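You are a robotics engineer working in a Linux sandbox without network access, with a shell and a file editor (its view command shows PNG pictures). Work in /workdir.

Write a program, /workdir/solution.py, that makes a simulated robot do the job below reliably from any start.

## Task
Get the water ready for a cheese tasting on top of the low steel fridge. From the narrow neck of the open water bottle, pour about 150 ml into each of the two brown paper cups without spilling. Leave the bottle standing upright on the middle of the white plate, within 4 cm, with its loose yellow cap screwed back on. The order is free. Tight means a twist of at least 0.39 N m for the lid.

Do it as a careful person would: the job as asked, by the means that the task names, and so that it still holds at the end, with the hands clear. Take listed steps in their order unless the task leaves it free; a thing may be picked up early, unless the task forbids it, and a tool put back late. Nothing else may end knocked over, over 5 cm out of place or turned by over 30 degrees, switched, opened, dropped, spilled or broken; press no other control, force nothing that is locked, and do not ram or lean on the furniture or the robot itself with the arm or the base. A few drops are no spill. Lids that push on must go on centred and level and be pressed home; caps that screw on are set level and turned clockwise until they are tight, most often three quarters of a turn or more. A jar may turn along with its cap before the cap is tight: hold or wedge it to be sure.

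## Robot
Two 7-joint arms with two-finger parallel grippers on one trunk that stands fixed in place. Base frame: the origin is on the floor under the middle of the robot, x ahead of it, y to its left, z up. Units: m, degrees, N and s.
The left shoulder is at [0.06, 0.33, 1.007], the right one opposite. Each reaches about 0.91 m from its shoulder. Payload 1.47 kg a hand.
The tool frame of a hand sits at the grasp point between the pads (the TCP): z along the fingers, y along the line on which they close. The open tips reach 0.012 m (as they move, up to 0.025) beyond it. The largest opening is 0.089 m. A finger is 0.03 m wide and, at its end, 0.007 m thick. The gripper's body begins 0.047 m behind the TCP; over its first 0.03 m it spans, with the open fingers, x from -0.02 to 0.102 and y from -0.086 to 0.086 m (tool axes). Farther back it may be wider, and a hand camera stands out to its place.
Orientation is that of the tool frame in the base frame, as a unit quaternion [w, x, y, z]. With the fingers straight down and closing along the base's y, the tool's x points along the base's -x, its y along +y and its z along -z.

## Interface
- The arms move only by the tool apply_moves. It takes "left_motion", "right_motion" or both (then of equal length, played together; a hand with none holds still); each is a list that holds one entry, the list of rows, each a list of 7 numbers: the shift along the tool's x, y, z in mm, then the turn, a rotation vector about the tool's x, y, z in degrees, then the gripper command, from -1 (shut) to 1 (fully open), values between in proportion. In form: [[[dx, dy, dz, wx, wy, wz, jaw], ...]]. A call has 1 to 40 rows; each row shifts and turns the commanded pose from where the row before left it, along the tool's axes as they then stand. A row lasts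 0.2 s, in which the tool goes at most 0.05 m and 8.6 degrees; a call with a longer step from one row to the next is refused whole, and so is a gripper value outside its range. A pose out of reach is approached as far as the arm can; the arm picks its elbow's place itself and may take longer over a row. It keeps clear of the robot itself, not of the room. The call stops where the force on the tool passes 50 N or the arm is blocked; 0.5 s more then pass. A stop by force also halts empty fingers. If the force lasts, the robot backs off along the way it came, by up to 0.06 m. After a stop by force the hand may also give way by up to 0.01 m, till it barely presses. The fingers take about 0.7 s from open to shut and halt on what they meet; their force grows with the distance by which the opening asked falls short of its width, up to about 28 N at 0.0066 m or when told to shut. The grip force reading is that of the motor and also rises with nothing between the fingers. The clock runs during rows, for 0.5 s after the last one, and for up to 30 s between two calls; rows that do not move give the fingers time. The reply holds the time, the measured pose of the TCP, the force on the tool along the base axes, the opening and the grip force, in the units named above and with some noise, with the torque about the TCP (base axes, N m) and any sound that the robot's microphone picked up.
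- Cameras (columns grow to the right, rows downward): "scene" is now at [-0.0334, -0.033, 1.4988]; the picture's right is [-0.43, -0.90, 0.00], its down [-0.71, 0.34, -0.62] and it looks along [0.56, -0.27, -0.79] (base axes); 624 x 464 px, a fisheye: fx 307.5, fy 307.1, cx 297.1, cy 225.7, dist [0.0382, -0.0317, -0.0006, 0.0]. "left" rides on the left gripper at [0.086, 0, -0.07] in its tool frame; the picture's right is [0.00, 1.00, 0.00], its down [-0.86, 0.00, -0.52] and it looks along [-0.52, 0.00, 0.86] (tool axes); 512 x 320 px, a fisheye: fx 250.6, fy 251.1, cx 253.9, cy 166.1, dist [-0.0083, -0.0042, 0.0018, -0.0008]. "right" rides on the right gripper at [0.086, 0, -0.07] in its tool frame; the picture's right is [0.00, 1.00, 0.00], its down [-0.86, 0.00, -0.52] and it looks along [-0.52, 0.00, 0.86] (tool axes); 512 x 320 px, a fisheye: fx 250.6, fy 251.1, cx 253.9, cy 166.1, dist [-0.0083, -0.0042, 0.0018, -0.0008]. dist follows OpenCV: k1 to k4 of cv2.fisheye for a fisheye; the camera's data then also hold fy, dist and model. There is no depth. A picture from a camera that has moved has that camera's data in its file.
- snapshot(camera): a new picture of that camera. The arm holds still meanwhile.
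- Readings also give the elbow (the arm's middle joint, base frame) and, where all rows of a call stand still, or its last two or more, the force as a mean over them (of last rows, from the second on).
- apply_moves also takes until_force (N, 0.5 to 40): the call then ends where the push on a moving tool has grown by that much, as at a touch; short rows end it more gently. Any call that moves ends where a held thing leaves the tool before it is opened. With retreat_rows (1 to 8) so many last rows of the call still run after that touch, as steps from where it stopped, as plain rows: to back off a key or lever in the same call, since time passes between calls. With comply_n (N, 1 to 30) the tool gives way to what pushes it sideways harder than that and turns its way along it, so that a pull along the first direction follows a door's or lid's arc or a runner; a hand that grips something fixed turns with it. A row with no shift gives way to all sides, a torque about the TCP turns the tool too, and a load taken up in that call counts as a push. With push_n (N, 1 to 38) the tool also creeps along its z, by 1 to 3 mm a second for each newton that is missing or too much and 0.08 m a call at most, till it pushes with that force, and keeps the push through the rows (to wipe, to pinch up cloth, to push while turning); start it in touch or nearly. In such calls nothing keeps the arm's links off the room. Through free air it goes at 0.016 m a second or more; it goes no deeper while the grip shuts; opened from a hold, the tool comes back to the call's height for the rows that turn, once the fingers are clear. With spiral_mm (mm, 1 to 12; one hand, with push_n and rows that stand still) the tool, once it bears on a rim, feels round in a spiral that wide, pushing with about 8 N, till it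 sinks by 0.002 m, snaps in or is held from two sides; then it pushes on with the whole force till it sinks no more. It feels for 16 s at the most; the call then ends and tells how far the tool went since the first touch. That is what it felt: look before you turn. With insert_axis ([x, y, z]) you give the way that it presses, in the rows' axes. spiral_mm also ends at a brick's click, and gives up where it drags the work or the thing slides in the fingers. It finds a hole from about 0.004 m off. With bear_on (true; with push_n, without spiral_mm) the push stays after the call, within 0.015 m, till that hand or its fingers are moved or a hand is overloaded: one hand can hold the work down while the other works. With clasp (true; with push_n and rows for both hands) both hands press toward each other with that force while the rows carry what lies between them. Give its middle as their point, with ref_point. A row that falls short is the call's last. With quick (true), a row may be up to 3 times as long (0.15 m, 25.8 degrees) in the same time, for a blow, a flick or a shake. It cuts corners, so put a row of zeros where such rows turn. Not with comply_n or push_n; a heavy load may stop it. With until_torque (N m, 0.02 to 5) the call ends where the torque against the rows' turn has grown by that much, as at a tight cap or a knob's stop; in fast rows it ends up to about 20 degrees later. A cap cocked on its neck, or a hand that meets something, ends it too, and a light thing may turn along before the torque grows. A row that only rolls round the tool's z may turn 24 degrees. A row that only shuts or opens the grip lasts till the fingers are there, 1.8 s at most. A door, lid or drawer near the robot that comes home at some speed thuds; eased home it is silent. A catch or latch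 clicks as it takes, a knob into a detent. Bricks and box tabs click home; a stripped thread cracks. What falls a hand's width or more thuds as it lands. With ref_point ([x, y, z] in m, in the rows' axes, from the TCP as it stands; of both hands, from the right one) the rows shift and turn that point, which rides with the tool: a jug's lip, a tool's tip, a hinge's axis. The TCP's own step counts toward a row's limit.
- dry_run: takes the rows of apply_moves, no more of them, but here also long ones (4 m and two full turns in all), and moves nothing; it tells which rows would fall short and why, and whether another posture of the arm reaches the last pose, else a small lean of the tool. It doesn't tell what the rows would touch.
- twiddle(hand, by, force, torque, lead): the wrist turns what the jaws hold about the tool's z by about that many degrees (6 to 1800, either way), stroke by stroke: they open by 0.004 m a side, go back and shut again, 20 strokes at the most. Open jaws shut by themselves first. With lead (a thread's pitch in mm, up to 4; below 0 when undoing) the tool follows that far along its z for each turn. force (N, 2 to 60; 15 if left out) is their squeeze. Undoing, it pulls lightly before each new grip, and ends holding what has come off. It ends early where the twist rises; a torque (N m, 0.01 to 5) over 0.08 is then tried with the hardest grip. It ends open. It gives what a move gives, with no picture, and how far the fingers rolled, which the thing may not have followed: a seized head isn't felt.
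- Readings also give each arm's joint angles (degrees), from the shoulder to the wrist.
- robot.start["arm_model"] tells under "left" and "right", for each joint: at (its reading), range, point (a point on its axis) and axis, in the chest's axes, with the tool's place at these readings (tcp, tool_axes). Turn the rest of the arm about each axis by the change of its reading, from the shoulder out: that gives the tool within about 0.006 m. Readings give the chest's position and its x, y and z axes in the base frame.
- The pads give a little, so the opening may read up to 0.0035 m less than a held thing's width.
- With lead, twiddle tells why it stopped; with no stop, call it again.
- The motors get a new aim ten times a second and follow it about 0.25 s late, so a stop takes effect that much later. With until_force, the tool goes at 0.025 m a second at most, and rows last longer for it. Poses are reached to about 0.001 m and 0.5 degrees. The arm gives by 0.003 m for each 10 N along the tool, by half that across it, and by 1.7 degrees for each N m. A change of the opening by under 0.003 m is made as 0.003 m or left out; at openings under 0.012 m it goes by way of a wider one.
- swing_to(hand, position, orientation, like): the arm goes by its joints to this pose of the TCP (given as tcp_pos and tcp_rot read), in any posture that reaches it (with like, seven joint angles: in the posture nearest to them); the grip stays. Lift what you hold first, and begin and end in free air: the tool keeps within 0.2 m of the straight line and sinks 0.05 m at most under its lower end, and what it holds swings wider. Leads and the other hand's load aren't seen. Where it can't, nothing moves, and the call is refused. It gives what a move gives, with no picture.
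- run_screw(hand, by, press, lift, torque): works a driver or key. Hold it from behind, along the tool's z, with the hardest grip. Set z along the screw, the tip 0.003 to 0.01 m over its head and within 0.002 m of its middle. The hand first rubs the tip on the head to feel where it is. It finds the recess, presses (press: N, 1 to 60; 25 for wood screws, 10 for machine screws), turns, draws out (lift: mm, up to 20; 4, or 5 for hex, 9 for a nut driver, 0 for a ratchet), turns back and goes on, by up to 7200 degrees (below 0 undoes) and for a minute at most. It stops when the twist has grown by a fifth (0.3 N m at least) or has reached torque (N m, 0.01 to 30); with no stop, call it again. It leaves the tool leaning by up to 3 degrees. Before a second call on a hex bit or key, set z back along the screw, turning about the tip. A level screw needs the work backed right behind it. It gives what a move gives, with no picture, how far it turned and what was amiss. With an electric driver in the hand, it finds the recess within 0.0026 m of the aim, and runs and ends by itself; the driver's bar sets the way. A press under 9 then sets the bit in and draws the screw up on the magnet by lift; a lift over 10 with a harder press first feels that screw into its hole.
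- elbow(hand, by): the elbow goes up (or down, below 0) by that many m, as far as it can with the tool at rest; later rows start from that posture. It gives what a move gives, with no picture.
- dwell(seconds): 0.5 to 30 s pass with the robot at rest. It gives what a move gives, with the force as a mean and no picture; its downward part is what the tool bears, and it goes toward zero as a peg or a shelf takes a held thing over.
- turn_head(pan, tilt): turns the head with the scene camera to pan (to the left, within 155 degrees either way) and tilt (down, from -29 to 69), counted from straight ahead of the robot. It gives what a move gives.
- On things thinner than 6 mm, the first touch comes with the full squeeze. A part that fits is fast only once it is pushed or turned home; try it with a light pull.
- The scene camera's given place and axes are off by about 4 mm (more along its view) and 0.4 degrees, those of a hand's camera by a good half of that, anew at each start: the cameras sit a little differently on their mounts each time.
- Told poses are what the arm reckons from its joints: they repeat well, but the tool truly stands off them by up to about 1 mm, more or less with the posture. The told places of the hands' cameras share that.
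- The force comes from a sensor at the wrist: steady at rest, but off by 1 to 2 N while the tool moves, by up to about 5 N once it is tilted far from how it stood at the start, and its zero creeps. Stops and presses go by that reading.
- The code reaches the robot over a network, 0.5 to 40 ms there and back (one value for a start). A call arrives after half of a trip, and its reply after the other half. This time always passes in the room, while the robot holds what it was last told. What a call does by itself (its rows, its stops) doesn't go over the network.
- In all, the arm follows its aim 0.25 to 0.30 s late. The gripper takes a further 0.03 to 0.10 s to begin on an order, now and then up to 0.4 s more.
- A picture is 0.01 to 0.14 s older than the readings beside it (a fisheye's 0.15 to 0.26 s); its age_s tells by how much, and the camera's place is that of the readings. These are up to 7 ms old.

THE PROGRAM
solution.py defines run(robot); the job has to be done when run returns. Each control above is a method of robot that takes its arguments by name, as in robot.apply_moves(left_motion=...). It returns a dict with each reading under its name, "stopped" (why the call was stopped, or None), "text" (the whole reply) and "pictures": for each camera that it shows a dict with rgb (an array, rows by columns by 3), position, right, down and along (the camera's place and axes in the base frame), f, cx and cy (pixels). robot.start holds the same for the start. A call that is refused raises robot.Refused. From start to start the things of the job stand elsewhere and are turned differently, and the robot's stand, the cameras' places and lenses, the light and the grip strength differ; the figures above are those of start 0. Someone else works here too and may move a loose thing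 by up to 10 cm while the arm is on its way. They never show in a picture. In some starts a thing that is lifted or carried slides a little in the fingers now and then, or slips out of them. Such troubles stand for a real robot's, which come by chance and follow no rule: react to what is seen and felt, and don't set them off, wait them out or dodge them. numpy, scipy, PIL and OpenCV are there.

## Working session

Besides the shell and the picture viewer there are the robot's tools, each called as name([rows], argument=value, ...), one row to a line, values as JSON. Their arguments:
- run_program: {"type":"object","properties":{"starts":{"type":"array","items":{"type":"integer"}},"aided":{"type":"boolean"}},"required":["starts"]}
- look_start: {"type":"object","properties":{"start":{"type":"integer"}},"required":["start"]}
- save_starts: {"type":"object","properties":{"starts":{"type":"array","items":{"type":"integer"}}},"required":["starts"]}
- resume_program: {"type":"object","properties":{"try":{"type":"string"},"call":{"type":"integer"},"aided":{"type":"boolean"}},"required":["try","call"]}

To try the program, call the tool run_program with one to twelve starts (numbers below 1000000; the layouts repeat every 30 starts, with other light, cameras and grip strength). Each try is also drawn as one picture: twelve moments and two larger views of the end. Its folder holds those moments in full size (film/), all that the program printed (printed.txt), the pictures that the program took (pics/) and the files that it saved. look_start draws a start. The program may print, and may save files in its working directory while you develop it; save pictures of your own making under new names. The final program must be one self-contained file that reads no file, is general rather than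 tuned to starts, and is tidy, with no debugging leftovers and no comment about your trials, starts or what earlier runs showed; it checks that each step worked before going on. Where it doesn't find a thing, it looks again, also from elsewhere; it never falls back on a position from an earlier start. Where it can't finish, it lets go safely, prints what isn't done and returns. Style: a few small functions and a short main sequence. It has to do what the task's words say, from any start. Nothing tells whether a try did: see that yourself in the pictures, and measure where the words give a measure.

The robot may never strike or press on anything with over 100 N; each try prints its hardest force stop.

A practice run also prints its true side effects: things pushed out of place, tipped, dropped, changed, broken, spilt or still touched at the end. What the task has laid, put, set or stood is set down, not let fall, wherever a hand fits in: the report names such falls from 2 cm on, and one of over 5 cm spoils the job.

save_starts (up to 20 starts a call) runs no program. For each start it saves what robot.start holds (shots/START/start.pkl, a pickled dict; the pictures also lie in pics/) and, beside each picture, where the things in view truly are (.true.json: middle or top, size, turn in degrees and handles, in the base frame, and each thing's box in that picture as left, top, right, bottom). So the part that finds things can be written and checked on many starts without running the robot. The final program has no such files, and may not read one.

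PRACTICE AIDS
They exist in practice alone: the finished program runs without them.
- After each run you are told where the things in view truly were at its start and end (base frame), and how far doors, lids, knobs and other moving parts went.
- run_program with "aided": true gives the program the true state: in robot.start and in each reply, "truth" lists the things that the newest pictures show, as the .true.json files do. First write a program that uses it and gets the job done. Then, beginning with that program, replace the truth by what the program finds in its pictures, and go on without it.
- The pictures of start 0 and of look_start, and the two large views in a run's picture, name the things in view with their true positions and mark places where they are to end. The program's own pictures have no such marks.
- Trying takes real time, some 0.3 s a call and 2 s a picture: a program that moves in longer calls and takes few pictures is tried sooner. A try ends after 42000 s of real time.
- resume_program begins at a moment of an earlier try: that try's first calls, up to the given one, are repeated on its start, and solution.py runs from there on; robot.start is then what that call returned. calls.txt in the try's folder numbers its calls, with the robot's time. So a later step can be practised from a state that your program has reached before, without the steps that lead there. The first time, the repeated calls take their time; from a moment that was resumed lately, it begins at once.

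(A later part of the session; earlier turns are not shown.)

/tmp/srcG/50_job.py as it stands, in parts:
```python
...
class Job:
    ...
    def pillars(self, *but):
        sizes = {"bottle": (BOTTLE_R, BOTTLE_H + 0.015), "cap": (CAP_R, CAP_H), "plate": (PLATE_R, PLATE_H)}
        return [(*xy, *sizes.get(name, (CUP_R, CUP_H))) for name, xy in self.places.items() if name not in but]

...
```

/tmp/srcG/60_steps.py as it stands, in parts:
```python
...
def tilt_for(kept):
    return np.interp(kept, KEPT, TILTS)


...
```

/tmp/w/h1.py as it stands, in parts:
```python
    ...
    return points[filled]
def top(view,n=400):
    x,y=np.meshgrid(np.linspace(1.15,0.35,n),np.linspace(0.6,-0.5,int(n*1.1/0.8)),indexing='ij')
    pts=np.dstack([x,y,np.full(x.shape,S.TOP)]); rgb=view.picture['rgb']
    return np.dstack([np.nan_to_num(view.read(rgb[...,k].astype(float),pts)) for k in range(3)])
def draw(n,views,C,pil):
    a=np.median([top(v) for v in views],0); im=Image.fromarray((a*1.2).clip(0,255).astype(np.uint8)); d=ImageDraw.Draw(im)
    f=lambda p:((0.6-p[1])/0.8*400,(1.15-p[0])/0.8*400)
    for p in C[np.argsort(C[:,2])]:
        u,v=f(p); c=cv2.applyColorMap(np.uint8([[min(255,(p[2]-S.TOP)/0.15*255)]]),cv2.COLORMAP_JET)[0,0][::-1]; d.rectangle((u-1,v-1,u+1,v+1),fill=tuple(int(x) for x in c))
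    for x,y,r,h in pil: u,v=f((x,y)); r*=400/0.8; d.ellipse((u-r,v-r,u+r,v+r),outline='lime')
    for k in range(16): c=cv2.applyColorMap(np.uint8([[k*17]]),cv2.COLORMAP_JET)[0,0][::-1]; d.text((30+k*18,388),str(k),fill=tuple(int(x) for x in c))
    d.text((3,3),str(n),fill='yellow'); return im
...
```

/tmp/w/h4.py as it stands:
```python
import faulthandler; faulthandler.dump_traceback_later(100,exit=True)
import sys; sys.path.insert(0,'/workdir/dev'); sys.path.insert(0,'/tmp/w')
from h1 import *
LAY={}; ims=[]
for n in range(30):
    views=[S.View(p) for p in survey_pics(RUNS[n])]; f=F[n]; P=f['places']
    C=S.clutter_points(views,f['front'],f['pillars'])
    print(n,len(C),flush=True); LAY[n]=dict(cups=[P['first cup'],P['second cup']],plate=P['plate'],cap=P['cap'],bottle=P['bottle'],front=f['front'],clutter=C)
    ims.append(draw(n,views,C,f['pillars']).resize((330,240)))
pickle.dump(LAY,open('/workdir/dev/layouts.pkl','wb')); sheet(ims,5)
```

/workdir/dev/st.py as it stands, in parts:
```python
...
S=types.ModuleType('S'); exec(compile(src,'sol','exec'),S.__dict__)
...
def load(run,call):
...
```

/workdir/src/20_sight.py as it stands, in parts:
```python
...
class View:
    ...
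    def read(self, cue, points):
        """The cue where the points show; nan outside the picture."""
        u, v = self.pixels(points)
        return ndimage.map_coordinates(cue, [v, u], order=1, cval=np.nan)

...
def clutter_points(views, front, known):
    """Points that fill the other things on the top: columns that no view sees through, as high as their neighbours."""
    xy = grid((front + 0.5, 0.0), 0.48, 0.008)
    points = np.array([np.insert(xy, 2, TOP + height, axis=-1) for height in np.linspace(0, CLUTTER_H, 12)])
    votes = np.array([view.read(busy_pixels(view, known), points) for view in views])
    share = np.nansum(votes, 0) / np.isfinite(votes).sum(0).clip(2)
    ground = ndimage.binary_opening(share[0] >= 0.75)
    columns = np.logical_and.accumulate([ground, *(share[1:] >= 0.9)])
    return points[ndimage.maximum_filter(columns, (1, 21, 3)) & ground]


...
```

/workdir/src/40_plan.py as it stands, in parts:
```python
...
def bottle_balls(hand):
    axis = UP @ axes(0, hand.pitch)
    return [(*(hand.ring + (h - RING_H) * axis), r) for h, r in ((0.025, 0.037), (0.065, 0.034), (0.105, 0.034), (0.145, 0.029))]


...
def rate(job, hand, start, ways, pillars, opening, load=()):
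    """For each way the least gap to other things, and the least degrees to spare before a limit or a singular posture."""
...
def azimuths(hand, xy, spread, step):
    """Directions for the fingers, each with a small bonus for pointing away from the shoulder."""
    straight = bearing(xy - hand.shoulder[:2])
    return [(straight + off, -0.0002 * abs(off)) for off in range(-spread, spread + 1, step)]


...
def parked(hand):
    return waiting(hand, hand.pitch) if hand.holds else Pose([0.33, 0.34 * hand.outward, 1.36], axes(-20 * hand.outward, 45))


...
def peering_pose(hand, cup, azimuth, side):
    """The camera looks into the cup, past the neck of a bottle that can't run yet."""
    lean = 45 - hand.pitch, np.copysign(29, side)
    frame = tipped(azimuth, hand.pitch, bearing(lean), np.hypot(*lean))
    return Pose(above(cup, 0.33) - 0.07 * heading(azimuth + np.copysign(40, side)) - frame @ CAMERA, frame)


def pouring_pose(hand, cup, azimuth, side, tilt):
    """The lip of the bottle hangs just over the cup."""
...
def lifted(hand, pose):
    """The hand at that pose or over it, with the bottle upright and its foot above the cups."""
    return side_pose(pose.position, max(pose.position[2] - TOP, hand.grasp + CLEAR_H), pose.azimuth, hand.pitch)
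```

```bash
cd /workdir; python3 - <<'EOF'
s=open('/tmp/w/h1.py').read()
s=s.replace("c=cv2.applyColorMap(np.uint8([[min(255,(p[2]-S.TOP)/0.15*255)]]),cv2.COLORMAP_JET)[0,0][::-1]; d.rect","c=JET[int(min(255,(p[2]-S.TOP+1e-6)/0.15*255))]; d.rect")
s=s.replace("def top(","JET=cv2.applyColorMap(np.arange(256,dtype=np.uint8)[None],cv2.COLORMAP_JET)[0,:,::-1]\ndef top(")
open('/tmp/w/h1.py','w').write(s)
EOF
sed -i 's/later(100/later(400/' /tmp/w/h4.py; time timeout 450 python3 /tmp/w/h4.py 2>&1 | tr '\n' ' '
```

```text
0 20445 1 14114 2 18414 3 18291 4 18161 5 18632 6 16249 7 20294 8 20525 9 18007 10 18886 11 16521 12 20539 13 20638 14 18692 15 19329 16 19304 17 19394 18 19722 19 20290 20 22777 21 20252 22 14549 23 17276 24 16071 25 17226 26 19325 27 20442 28 14819 29 15906 
real	0m25.026s
user	0m23.047s
sys	0m1.931s
```

View /workdir/view/a.png

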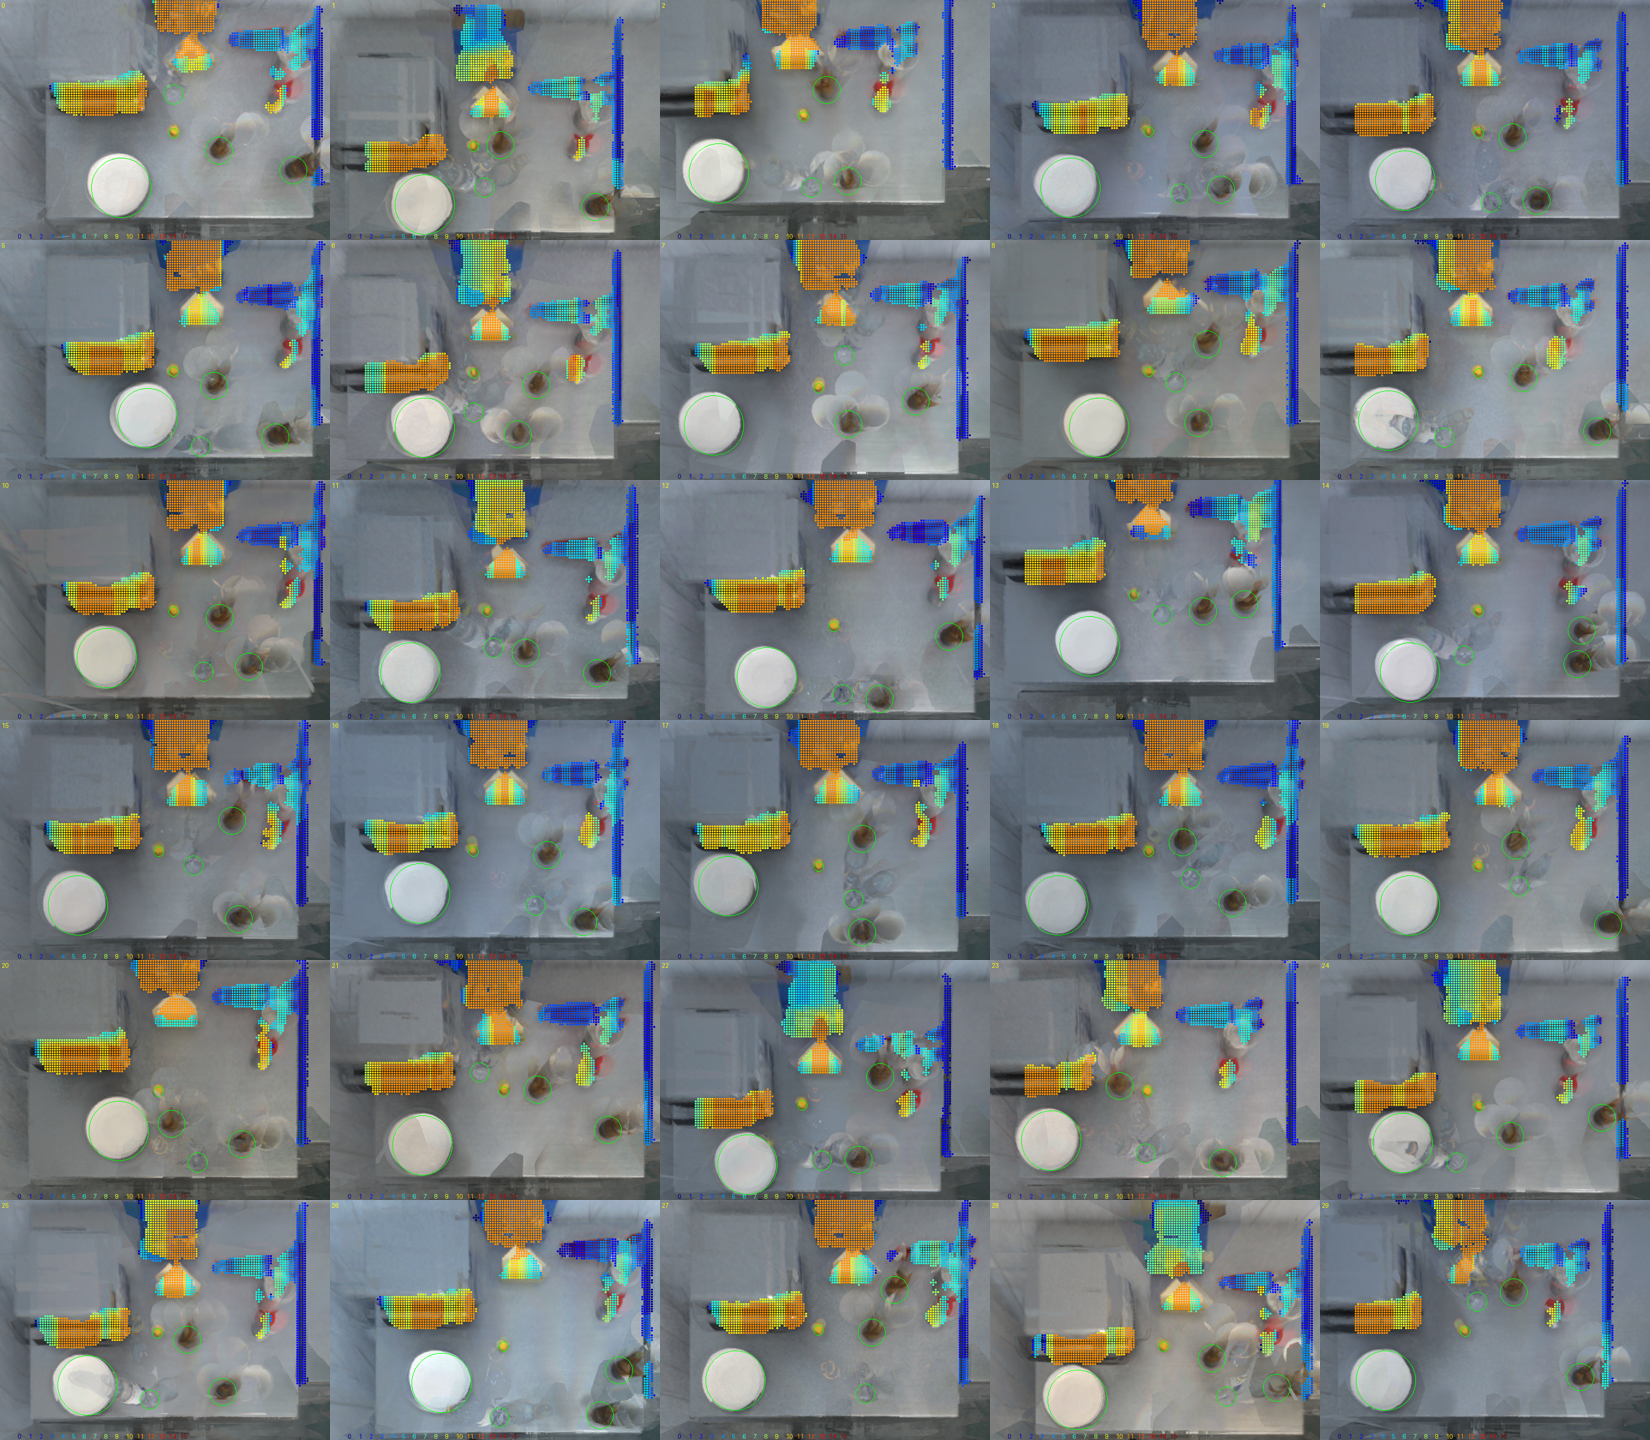

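```bash
cd /workdir; sed -i 's/(1, 21, 3)/(1, 21, 9)/' src/20_sight.py; timeout 200 python3 /tmp/w/h4.py >/dev/null; cat > /tmp/w/p3.py <<'EOF'
import sys; sys.path.insert(0,'/workdir/dev')
from st import *
import time
LAY=pickle.load(open('/workdir/dev/layouts.pkl','rb'))
np.set_printoptions(linewidth=250,precision=3,suppress=True)
for run,call,name,n in (('021_start147',68,'first cup',27),('021_start134',52,'second cup',14)):
    job,V=load(run,call); hand=job.right; cup=job.places[name]; job.clutter=S.cKDTree(LAY[n]['clutter'])
    tilts = S.tilt_for(job.in_bottle) - 8, S.tilt_for(job.in_bottle), S.tilt_for(job.in_bottle - 150 - 45) + 5
    azs=[a for a,_ in S.azimuths(hand,cup,80,10)]; sides=(-100,-85, -70, -55, -40,-20,20, 40, 55, 70, 85,100)
    ways=[]
    for az in azs:
        for side in sides:
            p=S.peering_pose(hand,cup,az,side); t=[S.pouring_pose(hand,cup,az,side,x) for x in tilts]
            ways.append([S.parked(hand),S.lifted(hand,p),p,*t,p,*t,p,S.lifted(hand,p),S.parked(hand)])
    t0=time.time(); g,s=S.rate(job,hand,hand['joint angles'],ways,job.pillars(name),S.WIDE,S.bottle_balls(hand)); print(time.time()-t0,tilts)
    print('      ',' '.join(f'{x:8d}' for x in sides))
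    for i,az in enumerate(azs): print(f'{az:6.0f}',' '.join(f'{1000*g[i*len(sides)+k]:4.0f}/{s[i*len(sides)+k]:<3.0f}' if s[i*len(sides)+k]>0 else '    .   ' for k in range(len(sides))))
EOF
python3 /tmp/w/p3.py
```

```text
2.204458236694336 (np.float64(70.27285083248385), np.float64(78.27285083248385), np.float64(92.68140741504313))
           -100      -85      -70      -55      -40      -20       20       40       55       70       85      100
   -69     .        .        .        .        .        .        .        .        .        .        .        .   
   -59     .        .        .        .        .        .        .        .        .        .        .        .   
   -49     .        .        .        .        .        .        .        .        .        .     -29/8    -40/9  
   -39     .        .        .        .        .        .        .        .        .     -14/23   -22/22   -26/9  
   -29     .        .        .        .        .        .        .        .        .        .        .        .   
   -19     .     -39/22   -13/17   -21/24   -16/23      .        .        .        .        .        .        .   
    -9     .     -30/13   -21/20   -21/18   -20/18      .        .        .        .        .        .        .   
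     1     .        .        .        .        .        .        .        .        .        .        .        .   
    11     .     -31/9    -21/9    -33/9    -37/8       .        .        .        .        .        .        .   
    21     .        .        .        .        .        .        .        .        .        .        .        .   
    31     .        .     -37/10   -37/10      .        .        .        .        .        .        .     -43/1  
    41     .     -36/26   -37/26   -33/18      .        .        .        .        .     -10/5    -12/12      .   
    51  -37/17   -37/30   -34/29      .        .        .        .        .        .        .        .        .   
    61  -37/28   -37/28   -25/24      .        .        .        .        .        .        .        .        .   
    71  -37/10   -33/9       .        .        .        .        .        .        .        .        .        .   
    81     .        .        .        .        .        .        .        .        .        .        .        .   
    91     .        .        .        .        .        .        .        .        .        .        .        .   
1.9879493713378906 (np.float64(77.18576743546112), np.float64(85.18576743546112), np.float64(100.13544923422285))
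           -100      -85      -70      -55      -40      -20       20       40       55       70       85      100
   -74     .        .        .        .        .        .     -61/7       .     -62/14   -61/13   -61/11   -61/9  
   -64     .        .        .        .        .        .     -61/14   -61/10   -61/14   -61/13   -61/11   -61/8  
   -54     .        .      -4/17    -4/24    -4/24    -4/24   -59/19   -59/19   -57/19   -58/17   -57/15   -57/7  
   -44     .     -14/4    -10/20    -9/22    -9/22    -9/22   -48/24   -48/24   -48/13   -49/21   -51/19   -49/9  
   -34     .     -18/11   -16/21   -16/21   -16/21   -16/21      .        .        .     -21/2    -29/8    -32/1  
   -24  -43/17   -24/15   -24/23   -24/23   -24/23   -24/23      .        .     -21/2    -21/19   -22/11   -25/13 
   -14     .        .     -32/13   -32/13   -32/8    -32/13      .        .        .     -21/18   -12/16   -20/15 
    -4     .        .        .        .        .        .        .        .        .        .        .     -22/5  
     6     .        .        .        .        .        .        .        .        .        .        .        .   
    16     .     -28/15      .     -21/12   -26/9       .     -11/30    -2/30    16/16      .        .        .   
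    26     .     -31/11      .        .     -28/2       .       6/33    15/33    27/9       .        .        .   
    36     .     -31/10      .     -26/10      .     -24/10    22/33    35/31      .        .        .        .   
    46  -36/18   -31/9    -26/9    -30/9    -26/14    -9/19    30/33    33/33      .        .        .        .   
    56  -36/33   -31/33   -28/33   -26/33   -24/33     7/33    35/33    33/28      .        .        .        .   
    66  -31/33   -27/33   -30/33   -26/33    -8/33    19/33    36/33    32/14      .        .        .        .   
    76  -31/22   -30/22   -26/22   -17/22    10/5     22/20    36/5     32/2       .        .        .        .   
    86  -30/30   -26/30   -24/25     2/16      .      30/6       .        .        .        .        .        .   
```

```bash
cd /workdir; ls src dev | head -80; wc -l src/*.py; cat dev/build.sh; cat dev/ed.py
```

```text
dev:
build.sh
cam.py
caps.py
data.py
dbg.py
e1.py
e2.py
e3.py
e4.py
e5.py
e6.py
e7.py
ed.py
f2.py
f3.py
fake.py
final_020.py
fitlev.py
fitlev2.py
found30.pkl
layouts.pkl
layouts_old.pkl
lg.sh
lib0.py
mk.sh
ringdata.py
scenes.pkl
sheet.py
show.py
st.py
t1.py
tb.py
tc.py
tc2.py
tclose.py
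tik.py
tlinks.py
top.py
tp.py
tplan.py
tprof.py
tq.py
trace.py
tring.py
tring2.py
tw.py
tw2.py
tw3.py
tw4.py
tw5.py
x1.py
x2.py
x3.py

src:
10_base.py
20_sight.py
30_arm.py
40_plan.py
50_job.py
60_steps.py
  115 src/10_base.py
  177 src/20_sight.py
  105 src/30_arm.py
  171 src/40_plan.py
  135 src/50_job.py
  328 src/60_steps.py
 1031 total
#!/bin/bash
# build.sh [dev]  -> solution.py
cd /workdir
if [ "$1" = dev ]; then shift; cat src/*.py dev/trace.py "$@" > solution.py; else cat src/*.py > solution.py; fi
python3 -m py_compile solution.py
def sub(f,a,b):
    s=open(f).read(); assert s.count(a)==1,(f,a,s.count(a)); open(f,'w').write(s.replace(a,b))
def between(f,a,b,new):
    s=open(f).read(); i=s.index(a); j=s.index(b,i) if b else len(s); open(f,'w').write(s[:i]+new+s[j:])
B,S,A,P,J,T=('/workdir/src/'+n+'.py' for n in ('10_base','20_sight','30_arm','40_plan','50_job','60_steps'))
```

```bash
cd /workdir; cat src/10_base.py src/20*.py
```

```text
"""Pour two cups of water, screw the cap on the bottle and stand the bottle on the plate."""
from contextlib import suppress
from functools import partial

import cv2
import numpy as np
from scipy import ndimage
from scipy.spatial import cKDTree
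from scipy.spatial.transform import Rotation

# Sizes in metres; heights count from the foot of the thing.
TOP = 0.87
BOTTLE_H, BOTTLE_R, MOUTH_R = 0.213, 0.032, 0.0125
RING_H, RING_R = 0.198, 0.0146
CUP_H, CUP_R = 0.112, 0.0442
CAP_H, CAP_R = 0.013, 0.016
PLATE_H, PLATE_R, PLATE_FLOOR = 0.02, 0.099, 0.0065
CLUTTER_H = 0.11
# A bottle that stands closer than this to the cap may bar the way to it.
CROWDED = 0.2
# How high the foot of the bottle is carried; the height on it and the pitch from which a grip that has slid is renewed.
CLEAR_H, SLID_H, SLID_PITCH = 0.15, 0.127, 28
# Grips on the bottle: pitch, height, offset backward, pitch on setting out. The level ones leave the neck free.
LIFTING_GRIPS = (10, 0.111, 0, 10), (17, 0.108, 0.003, 17)
STEADYING_GRIPS = (0, 0.124, 0.006, 10), (0, 0.124, 0.006, 45)
# How far the jaws close under the width of the bottle, which cracks in a hard grip, and under that of the cap.
BOTTLE_SQUEEZE, CAP_SQUEEZE = 0.014, 0.007
# The most that the edge of a cap stands above the ring once it is set on, and once it is screwed down.
SEATED, TIGHT = 0.0105, 0.0068

# The robot: openings, points in the tool frame, and the head's mast as x, y, radius and height.
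WIDE, CAP_OPENING = 0.089, 0.05
CAMERA, FINGER_CORNER = (0.086, 0, -0.07), (-0.015, 0, 0.0245)
MAST = (-0.05, 0, 0.06, 0.7)
# Balls that fill a finger (outward from its pad, z, radius), the hand (x, y, z, radius)
# and the forearm (along the wrist's hinge, toward the elbow, radius).
FINGER_BALLS = ((0.001, 0.003, 0.015), (0.004, -0.02, 0.016), (0.014, -0.042, 0.02), (0.025, -0.06, 0.021))
HAND_BALLS = ((0, 0.026, -0.068, 0.031), (0, 0.016, -0.11, 0.036), (0.092, 0, -0.078, 0.024), (-0.042, 0.01, -0.097, 0.025),
              (0, 0.012, -0.165, 0.04), (0, 0, -0.21, 0.042), (0, 0, -0.25, 0.045))
FOREARM_BALLS = ((0.01, 0, 0.045), (-0.06, 0, 0.043), (-0.06, 0.06, 0.04), (-0.03, 0.11, 0.045), (0, 0.16, 0.048),
                 (0, 0.22, 0.05), (0, 0.33, 0.065))

# Pouring, in millilitres: the aim, the flow a second, and how far the tilt runs ahead to keep up that flow.
SERVING, FLOW, HEAD = 150, 10, 45
# What the bottle keeps at a tilt in degrees.
KEPT, TILTS = (-200, 25, 88, 171, 260, 324, 378, 412, 444, 461, 470), (120, 96, 92, 88, 84, 81, 78, 75, 70, 65, 60)

CUPS = ("first cup", "second cup")
UP = np.array([0.0, 0.0, 1.0])


class Trouble(Exception):
    """A step that can't be done."""


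# ---------------------------------------------------------------- geometry

def turn(vector):
    return Rotation.from_rotvec(vector).as_matrix()


def turn_between(a, b):
    """The rotation vector that takes the axes a to the axes b."""
    return Rotation.from_matrix(b @ a.swapaxes(-1, -2)).as_rotvec()


def heading(azimuth):
    return np.array([np.cos(np.radians(azimuth)), np.sin(np.radians(azimuth)), 0.0])


def bearing(vector):
    return np.degrees(np.arctan2(vector[1], vector[0]))


def above(xy, height):
    return np.array([xy[0], xy[1], TOP + height])


def axes(azimuth, pitch):
    """Tool axes: fingers toward the azimuth and pitched down, pads upright, camera uppermost."""
    z = np.cos(np.radians(pitch)) * heading(azimuth) - np.sin(np.radians(pitch)) * UP
    y = heading(azimuth - 90)
    return np.column_stack([np.cross(y, z), y, z])


class Pose:
    """A place with axes in the base frame, or a stack of them."""

    def __init__(self, position, frame):
        self.position, self.axes = np.array(position, float), np.array(frame)

    @property
    def azimuth(self):
        return bearing(self.axes[:, 1]) + 90

    def moved(self, shift):
        return Pose(self.position + shift, self.axes)

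    def local(self, point):
        return (point - self.position) @ self.axes

    def toward(self, other, share):
        return Pose(self.position + share * (other.position - self.position),
                    turn(share * turn_between(self.axes, other.axes)) @ self.axes)

    def gap(self, other):
        """Metres and degrees to the other pose."""
        return (np.linalg.norm(other.position - self.position),
                np.degrees(np.linalg.norm(turn_between(self.axes, other.axes))))


def grid(centre, reach, step):
    """Points of a square grid round a centre, as rows by columns by 2."""
    offsets = np.arange(-reach, reach + step / 2, step)
    return np.stack(np.meshgrid(centre[0] + offsets, centre[1] + offsets, indexing="ij"), -1)

# ---------------------------------------------------------------- sight

class View:
    """One picture, split into colour cues that can be read at points of the room."""

    def __init__(self, picture):
        self.picture = picture
        self.position = np.array(picture["position"])
        self.axes = np.array([picture[k] for k in ("right", "down", "along")])
        rgb = cv2.GaussianBlur(picture["rgb"].astype(np.float32), (0, 0), 0.7)
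        rgb /= np.median(rgb[rgb.min(2) > 25], axis=0)
        red, green, blue = np.moveaxis(rgb + 0.05, 2, 0)
        warm, ruddy = np.log(red / blue), np.log(red / green)
        lit = (red > 0.3) & (ruddy < 0.85)
        self.light = np.log((red + green + blue) / 3)
        self.cool = -warm
        self.brown = np.clip(warm / 0.3 - 0.8, 0, 1) * np.clip(ruddy / 0.1 - 0.7, 0, 1) * lit
        self.yellow = np.clip((green - blue) / (green + 0.2), 0, 1) * (ruddy < 0.55)

    def pixels(self, points):
        x, y, z = np.moveaxis((points - self.position) @ self.axes.T, -1, 0)
        off = np.hypot(x, y) + 1e-9
        angle = np.arctan2(off, z)
        bent = angle * np.polyval([*self.picture["dist"][::-1], 1], np.minimum(angle, 1.2) ** 2) / off
        return (self.picture["cx"] + self.picture["f"] * bent * x,
                self.picture["cy"] + self.picture["fy"] * bent * y)

    def read(self, cue, points):
        """The cue where the points show; nan outside the picture."""
        u, v = self.pixels(points)
        return ndimage.map_coordinates(cue, [v, u], order=1, cval=np.nan)

    def circle(self, cue, xy, radius, height, angles):
        """The cue along level circles; the angles count from the side that faces the camera."""
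        toward = self.position[:2] - xy
        angle = np.arctan2(toward[..., 1:], toward[..., :1]) + np.radians(angles)
        x, y = xy[..., :1] + radius * np.cos(angle), xy[..., 1:] + radius * np.sin(angle)
        return self.read(cue, np.stack(np.broadcast_arrays(x, y, TOP + height), -1))

    def step(self, cue, xy, radius, height, angles, gap):
        """How much higher the cue is just inside the circles than just outside."""
        return self.circle(cue, xy, radius - gap, height, angles) - self.circle(cue, xy, radius + gap, height, angles)


def mean(values):
    return np.nan_to_num(values).mean(-1)


def around(count):
    return np.arange(count) * 360 / count


def sleeve_score(view, xy):
    front = [-50, -25, 0, 25, 50]
    sleeve = sum(mean(view.circle(view.brown, xy, 0.029 + 0.12 * h, h, front)) for h in (0.03, 0.055, 0.08)) / 3
    return sleeve * (1 - mean(view.circle(view.brown, xy, 0.03, CUP_H, around(6))))


def rim_score(view, xy):
    light, cool = (view.step(cue, xy, CUP_R, CUP_H, around(60), 0.0012) for cue in (view.light, view.cool))
    return mean(np.minimum(np.hypot(light, 2 * cool), 0.2)) / 0.2


def cup_score(view, xy):
    pale = mean(np.clip(view.step(view.light, xy, CUP_R, CUP_H, around(12), 0.006), -0.1, 0.2)) / 0.2
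    return sleeve_score(view, xy) + 0.5 * pale


def ring_score(view, xy, foot):
    ring, outside, inside = (-view.circle(view.cool, xy, r, foot + RING_H, around(12)) for r in (RING_R, 0.025, 0.004))
    return mean(np.clip(ring - np.maximum(outside, 0.5 * (inside + outside)), -0.1, 0.25)) / 0.25


def neck_score(view, xy, foot, frame):
    """The thin ring from close by, on a bottle with those axes."""
    centres = np.insert(xy, 2, TOP + foot + RING_H + 0.001, axis=-1)[..., None, :]
    spokes = np.array([heading(angle) for angle in around(36)]) @ frame.T
    inside, ring, outside = (view.read(view.yellow, centres + r * spokes) for r in (0.0115, RING_R, 0.0178))
    return mean(ring - np.maximum(inside, outside)) / 0.2


def band_score(view, centres, frame, gap):
    """The near half of the ring as a hand that holds the bottle sees it."""
    spokes, along = (np.array([heading(angle + lead) for angle in range(90, 271, 10)]) @ frame.T for lead in (0, 90))
    across = np.cross(along, centres.reshape(-1, 3).mean(0) + RING_R * spokes - view.position)
    across /= np.linalg.norm(across, axis=1, keepdims=True)
    half = 0.0006 * np.abs((across * spokes).sum(1)) + 0.0019 * np.abs(across @ frame[:, 2])
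    lines = [RING_R * spokes + side * (half + off).clip(0)[:, None] * across for side in (-1, 1) for off in (-gap, gap)]
    return mean(np.minimum(view.read(view.yellow, centres[..., None, None, :] + lines), 0.6)) @ [1, -1, 1, -1] / 1.2


def bottle_score(view, xy, foot):
    label, band = (view.circle(view.cool, xy, BOTTLE_R, foot + h, [-50, -25, 0, 25, 50]) for h in (0.098, 0.068))
    return ring_score(view, xy, foot) + 0.4 * mean(np.clip((band - 2 * np.abs(label)) / 0.4, -0.5, 1))


def cap_score(view, xy, foot=0.0):
    inside, outside = (view.circle(view.yellow, xy, r, foot + CAP_H - 0.004, around(10)) for r in (0.011, 0.025))
    return mean(np.minimum(inside, 0.6) - 1.5 * outside) / 0.6


def outline_score(view, xy, foot=0.0):
    """The cap from close by: its lower edge on the near side, its upper edge on the far side."""
    far = np.cos(np.radians(around(48))) * np.linalg.norm(view.position[:2] - xy, axis=-1, keepdims=True) < CAP_R
    return sum(mean(view.step(view.yellow, xy, 0.0153, foot + 0.012 * far, around(48), gap)) for gap in (0.001, 0.002))


def closed_score(view, xy, foot):
    return cap_score(view, xy, foot + RING_H + 0.005)


def plate_score(view, xy):
    return mean(np.clip(view.step(view.light, xy, PLATE_R, PLATE_H, around(24), 0.007), -0.1, 0.2)) / 0.2


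def roughly(score, view, xy):
    """The score on a grid, lenient enough for views from afar, which disagree by a few steps."""
    exact = score(view, xy)
    return sum(ndimage.maximum_filter(exact, size) for size in (1, 3, 5, 7)) / 4


def peak(views, score, points, apart_from=()):
    """The point with the best mean score over the views, and that score."""
    total = sum(score(view, points) for view in views) / len(views)
    for other in apart_from:
        total[np.linalg.norm(points - other, axis=-1) < 2 * CUP_R] = 0
    best = np.unravel_index(total.argmax(), total.shape)
    return points[best], total[best]


def front_edge(views):
    """How far ahead the fridge top begins: where its steel meets the darker front."""
    x, y = np.meshgrid(np.arange(0.25, 0.6, 0.004), np.arange(-0.25, 0.35, 0.01), indexing="ij")
    points = np.dstack([x, y, np.full(x.shape, TOP)])
    rise = sum(np.nan_to_num(view.read(view.light, points + [0.012, 0, 0]) - view.read(view.light, points - [0.012, 0, 0]))
               for view in views)
    return x[np.median(rise, 1).argmax(), 0]


def busy_pixels(view, known):
    """Where the picture shows something other than plain steel; nan on the known pillars."""
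    edges = ndimage.gaussian_gradient_magnitude(view.light, 1.0)
    busy = (edges > 0.05) | (view.light < -0.7) | (np.abs(view.cool) > 0.25)
    busy = ndimage.binary_closing(busy, iterations=3).astype(np.float32)
    for *xy, radius, height in known:
        outline = np.array([above(xy, h) + (radius + 0.014) * heading(angle) for h in (0, height) for angle in around(16)])
        cv2.fillConvexPoly(busy, cv2.convexHull(np.column_stack(view.pixels(outline)).astype(np.int32)), np.nan)
    return busy


def clutter_points(views, front, known):
    """Points that fill the other things on the top: columns that no view sees through, as high as their neighbours."""
    xy = grid((front + 0.5, 0.0), 0.48, 0.008)
    points = np.array([np.insert(xy, 2, TOP + height, axis=-1) for height in np.linspace(0, CLUTTER_H, 12)])
    votes = np.array([view.read(busy_pixels(view, known), points) for view in views])
    share = np.nansum(votes, 0) / np.isfinite(votes).sum(0).clip(2)
    ground = ndimage.binary_opening(share[0] >= 0.75)
    columns = np.logical_and.accumulate([ground, *(share[1:] >= 0.9)])
    return points[ndimage.maximum_filter(columns, (1, 21, 9)) & ground]


def cap_lift(view, frame, ring):
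    """How high the cap's lower edge is above the centre of the ring, on a bottle with those axes."""
    heights = np.arange(0.0038, 0.012, 0.0002)
    near = np.array([[0.0154 * heading(angle) + h * UP for angle in range(120, 241, 15)] for h in heights])
    return heights[mean(np.minimum(view.read(view.yellow, ring + near @ frame.T), 0.6)) > 0.3].min(initial=np.inf)


def water_in_cup(view, xy, expected):
    """Millilitres in the cup, from the edge of the water, which is bluer and darker than the paper."""
    levels = np.arange(0.004, 0.1, 0.0005)[:, None]
    radii = 0.0279 + 0.111 * levels
    volumes = np.cumsum(np.pi * radii ** 2 * 0.0005e6)
    edge = view.step(view.cool - 0.5 * view.light, xy, radii, levels, np.arange(50, 311, 4), 0.0012)
    score = mean(np.clip(edge, -0.15, 0.15)) * np.exp(-0.5 * ((volumes - expected) / 100) ** 2)
    return volumes[score.argmax()]
```

```bash
cd /workdir; cat src/30_arm.py src/40_plan.py
```

```text
# ---------------------------------------------------------------- arms

class Hand:
    """One arm with its gripper and camera; both hands share one dict of the latest readings."""

    def __init__(self, robot, side, readings):
        self.robot, self.side, self.readings = robot, side, readings
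        self.model = {name: np.array(value) for name, value in readings["arm_model"][side].items()}
        self.shoulder = readings["chest position"] + self.model["point"][0]
        self.outward = 1 if side == "left" else -1
        self.opening, self.holds, self.home = WIDE, None, None
        # Where the load was taken, the pitch of the hand at which it is upright, and where the tool has the bottle's ring.
        self.origin, self.pitch, self.ring = None, None, None

    def __getitem__(self, name):
        return self.readings[f"{self.side}_{name}"]

    def call(self, control, **arguments):
        self.readings.update(getattr(self.robot, control)(**arguments))

    @property
    def pose(self):
        return Pose(self["tcp_pos"], Rotation.from_quat(np.roll(self["tcp_rot"], -1)).as_matrix())

    @property
    def ring_place(self):
        return self.pose.position + self.pose.axes @ self.ring

    @property
    def grasp(self):
        """How high on the held bottle the pads are."""
        return RING_H - UP @ axes(0, self.pitch) @ self.ring

    def rows(self, poses, speed):
        """Rows that lead straight from pose to pose and end with one at rest."""
        track = [self.pose]
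        for goal in poses:
            metres, degrees = track[-1].gap(goal)
            count = int(max(metres / 0.04, degrees / 8) / speed) + 1
            track += [track[-1].toward(goal, k / count) for k in range(1, count + 1)]
        return [[*(1000 * a.local(b.position)).tolist(), *np.degrees(turn_between(a.axes, b.axes) @ a.axes).tolist(),
                 2 * self.opening / WIDE - 1] for a, b in zip(track, track[1:] + track[-1:])]

    def can_follow(self, poses):
        return "fall short" not in self.robot.dry_run(**{f"{self.side}_motion": [self.rows(poses, np.inf)]})["text"]

    def play(self, rows, **options):
        """Whether the rows ran to their end."""
        for first in range(0, len(rows), 40):
            self.call("apply_moves", **{f"{self.side}_motion": [rows[first:first + 40]]}, **options)
            if self.readings["stopped"]:
                return False
        return True

    def go(self, *poses, speed=1.0):
        done = self.play(self.rows(poses, speed))
        metres, degrees = self.pose.gap(poses[-1])
        if not done or metres > 0.008 or degrees > 4:
            raise Trouble(f"the {self.side} arm did not get to its place")

    def is_home(self, joint_angles):
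        return np.abs(np.subtract(joint_angles, self.home))[::2].max() < 45

    def swing(self, pose):
        """Go to the pose by the joints, in the home posture."""
        self.call("swing_to", hand=self.side, position=pose.position.tolist(), like=self.home,
                  orientation=np.roll(Rotation.from_matrix(pose.axes).as_quat(), 1).tolist())

    def feel(self, pose):
        """Creep toward the pose; whether something was touched on the way."""
        return not self.play(self.rows([pose], 0.06), until_force=4)

    def set_down(self, pose):
        """Lower the load till it touches, which should be near that pose."""
        self.go(pose.moved(0.04 * UP), speed=0.5)
        if not self.feel(pose.moved(-0.02 * UP)):
            raise Trouble(f"the {self.holds} does not touch down")

    def grip(self, opening):
        self.opening = opening
        self.play([[0, 0, 0, 0, 0, 0, 2 * opening / WIDE - 1]])

    def close_on(self, name, width, squeeze):
        before = self.opening
        self.grip(width - squeeze)
        if not self.is_full() or self["grip_width"] > width + 0.004:
            self.grip(before)
            raise Trouble(f"the {self.side} hand missed the {name}")
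        self.holds, self.origin = name, self.pose

    def is_full(self):
        return self["grip_width"] > self.opening + 0.002

    def let_go(self):
        self.grip(WIDE if self.holds == "bottle" else CAP_OPENING)
        self.holds = None

    def weight(self):
        self.call("dwell", seconds=1.0)
        return -self["mean force"][2]

    def look(self):
        return View(self.robot.snapshot(camera=self.side)["pictures"][self.side])


# ---------------------------------------------------------------- planning

def skeleton(hand, angles):
    """The tool's poses and each joint's point and axis, for rows of joint angles."""
    model, points, spins = hand.model, [], []
    origin, frame = hand.readings["chest position"], np.tile(np.eye(3), (len(angles), 1, 1))
    for point, spin, angle in zip(model["point"], model["axis"], np.radians(angles - model["at"]).T):
        points.append(origin + frame @ point)
        spins.append(frame @ spin)
        frame = frame @ turn(np.outer(angle, spin))
        origin = points[-1] - frame @ point
    return Pose(origin + frame @ model["tcp"], frame @ model["tool_axes"].T), np.stack(points, 1), np.stack(spins, 1)


def foresee(hand, angles, ways):
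    """Step by step along all ways at once: the joint angles that follow, and how nimble the arm is there (0 if it misses)."""
    angles = np.tile(angles, (len(ways), 1))
    start = skeleton(hand, angles)[0]
    for poses in zip(*ways):
        goal = Pose([pose.position for pose in poses], [pose.axes for pose in poses])
        for share in np.linspace(0, 1, 17)[1:]:
            aim = start.toward(goal, share)
            for _ in range(3):
                tool, points, spins = skeleton(hand, angles)
                miss = np.hstack([aim.position - tool.position, 0.25 * turn_between(tool.axes, aim.axes)])
                effect = np.dstack([np.cross(spins, tool.position[:, None] - points), 0.25 * spins])
                mobility = effect.swapaxes(1, 2) @ effect + 1e-4 * np.eye(6)
                angles = angles + np.degrees(effect @ np.linalg.solve(mobility, miss[..., None]))[..., 0]
            yield angles, np.linalg.eigvalsh(mobility)[:, 0] ** 0.5 * (np.linalg.norm(miss, axis=1) < 0.005)
        start = goal


def balls(hand, angles, opening, load=()):
    """Centres and radii of balls that enclose the hand, its load and the forearm, for rows of joint angles."""
    tool, points, spins = skeleton(hand, angles)
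    parts = [*((0, opening / 2 + y, z, radius) for y, z, radius in FINGER_BALLS), *HAND_BALLS]
    parts = np.array([*parts, *((x, -y, z, radius) for x, y, z, radius in parts if y), *load])
    forearm, wrist = np.array(FOREARM_BALLS), points[:, 5:6]
    centres = np.hstack([tool.position[:, None] + parts[:, :3] @ tool.axes.swapaxes(1, 2),
                         wrist + forearm[:, :2] @ np.stack([spins[:, 5], hand.outward * spins[:, 4]], 1),
                         (wrist + (tool.position - 0.24 * tool.axes[..., 2])[:, None]) / 2])
    return centres, np.array([*parts[:, 3], *forearm[:, 2], 0.045])


def bottle_balls(hand):
    axis = UP @ axes(0, hand.pitch)
    return [(*(hand.ring + (h - RING_H) * axis), r) for h, r in ((0.025, 0.037), (0.065, 0.034), (0.105, 0.034), (0.145, 0.029))]


def room(job, centres, radii, pillars):
    """The least gap from balls to pillars (x, y, radius, height) and clutter, and from the big balls to the top."""
    xy, height = centres[..., :2], centres[..., 2] - TOP
    beside = [(np.linalg.norm(xy - (x, y), axis=-1) - radius, top) for x, y, radius, top in (*pillars, MAST)]
    beside.append((np.where(radii > 0.039, job.front - xy[..., 0], 1), 0))
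    distances = [np.hypot(apart.clip(0), (height - top).clip(0)) for apart, top in beside]
    distances.append(job.clutter.query(centres, distance_upper_bound=0.12)[0] - 0.004)
    return np.min(distances - radii, axis=(0, 2))


def rate(job, hand, start, ways, pillars, opening, load=()):
    """For each way the least gap to other things, and the least degrees to spare before a limit or a singular posture."""
    low, high = hand.model["range"].T
    low = np.maximum(low, [-180, -180, -180, 20, -180, -180, -180])
    gaps, spares = [], []
    for angles, nimble in foresee(hand, start, ways):
        gaps.append(room(job, *balls(hand, angles, opening, load), pillars))
        spares.append(np.column_stack([angles - low, high - angles, 750 * nimble]).min(1))
    return np.min(gaps, axis=0), np.min(spares, axis=0)


def roomy(gap):
    """What a gap is worth; the first millimetres count the most."""
    return np.interp(gap, (-0.01, 0.015, 0.03), (-0.1, 0.015, 0.03))


def choose(job, hand, options, pillars, opening, load=()):
    """Of options (bonus, poses, label), the poses and label of a roomy one that the arm can follow with ease."""
    bonuses, ways, labels = zip(*options)
    gaps, spares = rate(job, hand, hand["joint angles"], ways, pillars, opening, load)
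    merits = roomy(gaps) + np.interp(spares, (6, 15, 30), (-0.03, 0.01, 0.03)) + bonuses
    for best in [k for k in np.argsort(-merits) if gaps[k] > 0.003 and spares[k] > 6][:25]:
        if hand.can_follow(ways[best]):
            return ways[best], labels[best]
    raise Trouble(f"there is no free way for the {hand.side} arm")


def choose_carry(job, hand, options, pillars):
    """The same with the bottle in the hand: straight there, or else by way of the waiting place."""
    options = [(bonus + extra, [first, *way], label)
               for bonus, way, label in options for extra, first in ((0.015, hand.pose), (0, parked(hand)))]
    return choose(job, hand, options, pillars, WIDE, bottle_balls(hand))


def azimuths(hand, xy, spread, step):
    """Directions for the fingers, each with a small bonus for pointing away from the shoulder."""
    straight = bearing(xy - hand.shoulder[:2])
    return [(straight + off, -0.0002 * abs(off)) for off in range(-spread, spread + 1, step)]


def waiting(hand, pitch):
    """High over the top. Ways with a load start and end here, which keeps the arm in one posture."""
    return Pose([0.53, 0.34 * hand.outward, 1.36], axes(-20 * hand.outward, pitch))


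def parked(hand):
    return waiting(hand, hand.pitch) if hand.holds else Pose([0.33, 0.34 * hand.outward, 1.36], axes(-20 * hand.outward, 45))


def side_pose(xy, height, azimuth, pitch, back=0.0):
    return Pose(above(xy, height) - back * heading(azimuth), axes(azimuth, pitch))


def way_to_bottle(hand, xy, foot, azimuth, pitch, height, offset, first_pitch):
    """Down from above and behind to a grip on the standing bottle, and up again."""
    steps = (0.16, 0.06), (0.08, 0.04), (0.025, 0.012), (0, 0), (CLEAR_H - foot, 0)
    poses = [side_pose(xy, foot + height + up, azimuth, pitch, offset + back) for up, back in steps]
    return [waiting(hand, first_pitch), *poses, waiting(hand, first_pitch)]


def room_to_grip(job, spots, grips):
    """For a bottle on each of the spots (place, height), the widest gap on an easy way of the right hand to it."""
    hand = job.right
    ways = [way_to_bottle(hand, xy, foot, azimuth, *grip)
            for xy, foot in spots for azimuth, _ in azimuths(hand, xy, 72, 6) for grip in grips]
    gaps, spares = rate(job, hand, hand.home, ways, job.pillars("bottle"), WIDE)
    return np.where(spares > 12, gaps, -1).reshape(len(spots), -1).max(1)


def cap_pose(xy, height, azimuth, pitch):
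    """The tool with the lowest corner of its fingers beside a cap whose foot is at that height."""
    frame = axes(azimuth, pitch)
    back = np.interp(pitch, (52, 90), (0.002, 0.015))
    return Pose(above(xy, height + 0.002) - frame @ FINGER_CORNER - back * heading(azimuth), frame)


def way_to_cap(xy, azimuth, pitch):
    return [cap_pose(xy, 0.26, azimuth, pitch).moved([-0.06, 0, 0]), *(cap_pose(xy, h, azimuth, pitch) for h in (0.13, 0.035, 0))]


def tipped(azimuth, pitch, side, tilt):
    """Tool axes that tip the bottle forward, at the angle side to the left of the fingers."""
    return turn(np.radians(tilt) * heading(azimuth + side + 90)) @ axes(azimuth, pitch)


def peering_pose(hand, cup, azimuth, side):
    """The camera looks into the cup, past the neck of a bottle that can't run yet."""
    lean = 45 - hand.pitch, np.copysign(29, side)
    frame = tipped(azimuth, hand.pitch, bearing(lean), np.hypot(*lean))
    return Pose(above(cup, 0.33) - 0.07 * heading(azimuth + np.copysign(40, side)) - frame @ CAMERA, frame)


def pouring_pose(hand, cup, azimuth, side, tilt):
    """The lip of the bottle hangs just over the cup."""
    frame, forward = tipped(azimuth, hand.pitch, side, tilt), heading(azimuth + side)
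    sin, cos = np.sin(np.radians(tilt)), np.cos(np.radians(tilt))
    lip = above(cup, max(CUP_H + 0.02, 0.06 + BOTTLE_H * cos + 0.02 * sin)) - 0.016 * forward
    from_ring = (BOTTLE_H - RING_H) * (sin * forward + cos * UP) + MOUTH_R * (cos * forward - sin * UP)
    return Pose(lip - from_ring - frame @ hand.ring, frame)


def standing_pose(hand, xy, foot, azimuth):
    """The held bottle is upright, with its foot at that place and height."""
    frame = axes(azimuth, hand.pitch)
    return Pose(above(xy, foot + RING_H) - frame @ hand.ring, frame)


def lifted(hand, pose):
    """The hand at that pose or over it, with the bottle upright and its foot above the cups."""
    return side_pose(pose.position, max(pose.position[2] - TOP, hand.grasp + CLEAR_H), pose.azimuth, hand.pitch)
```

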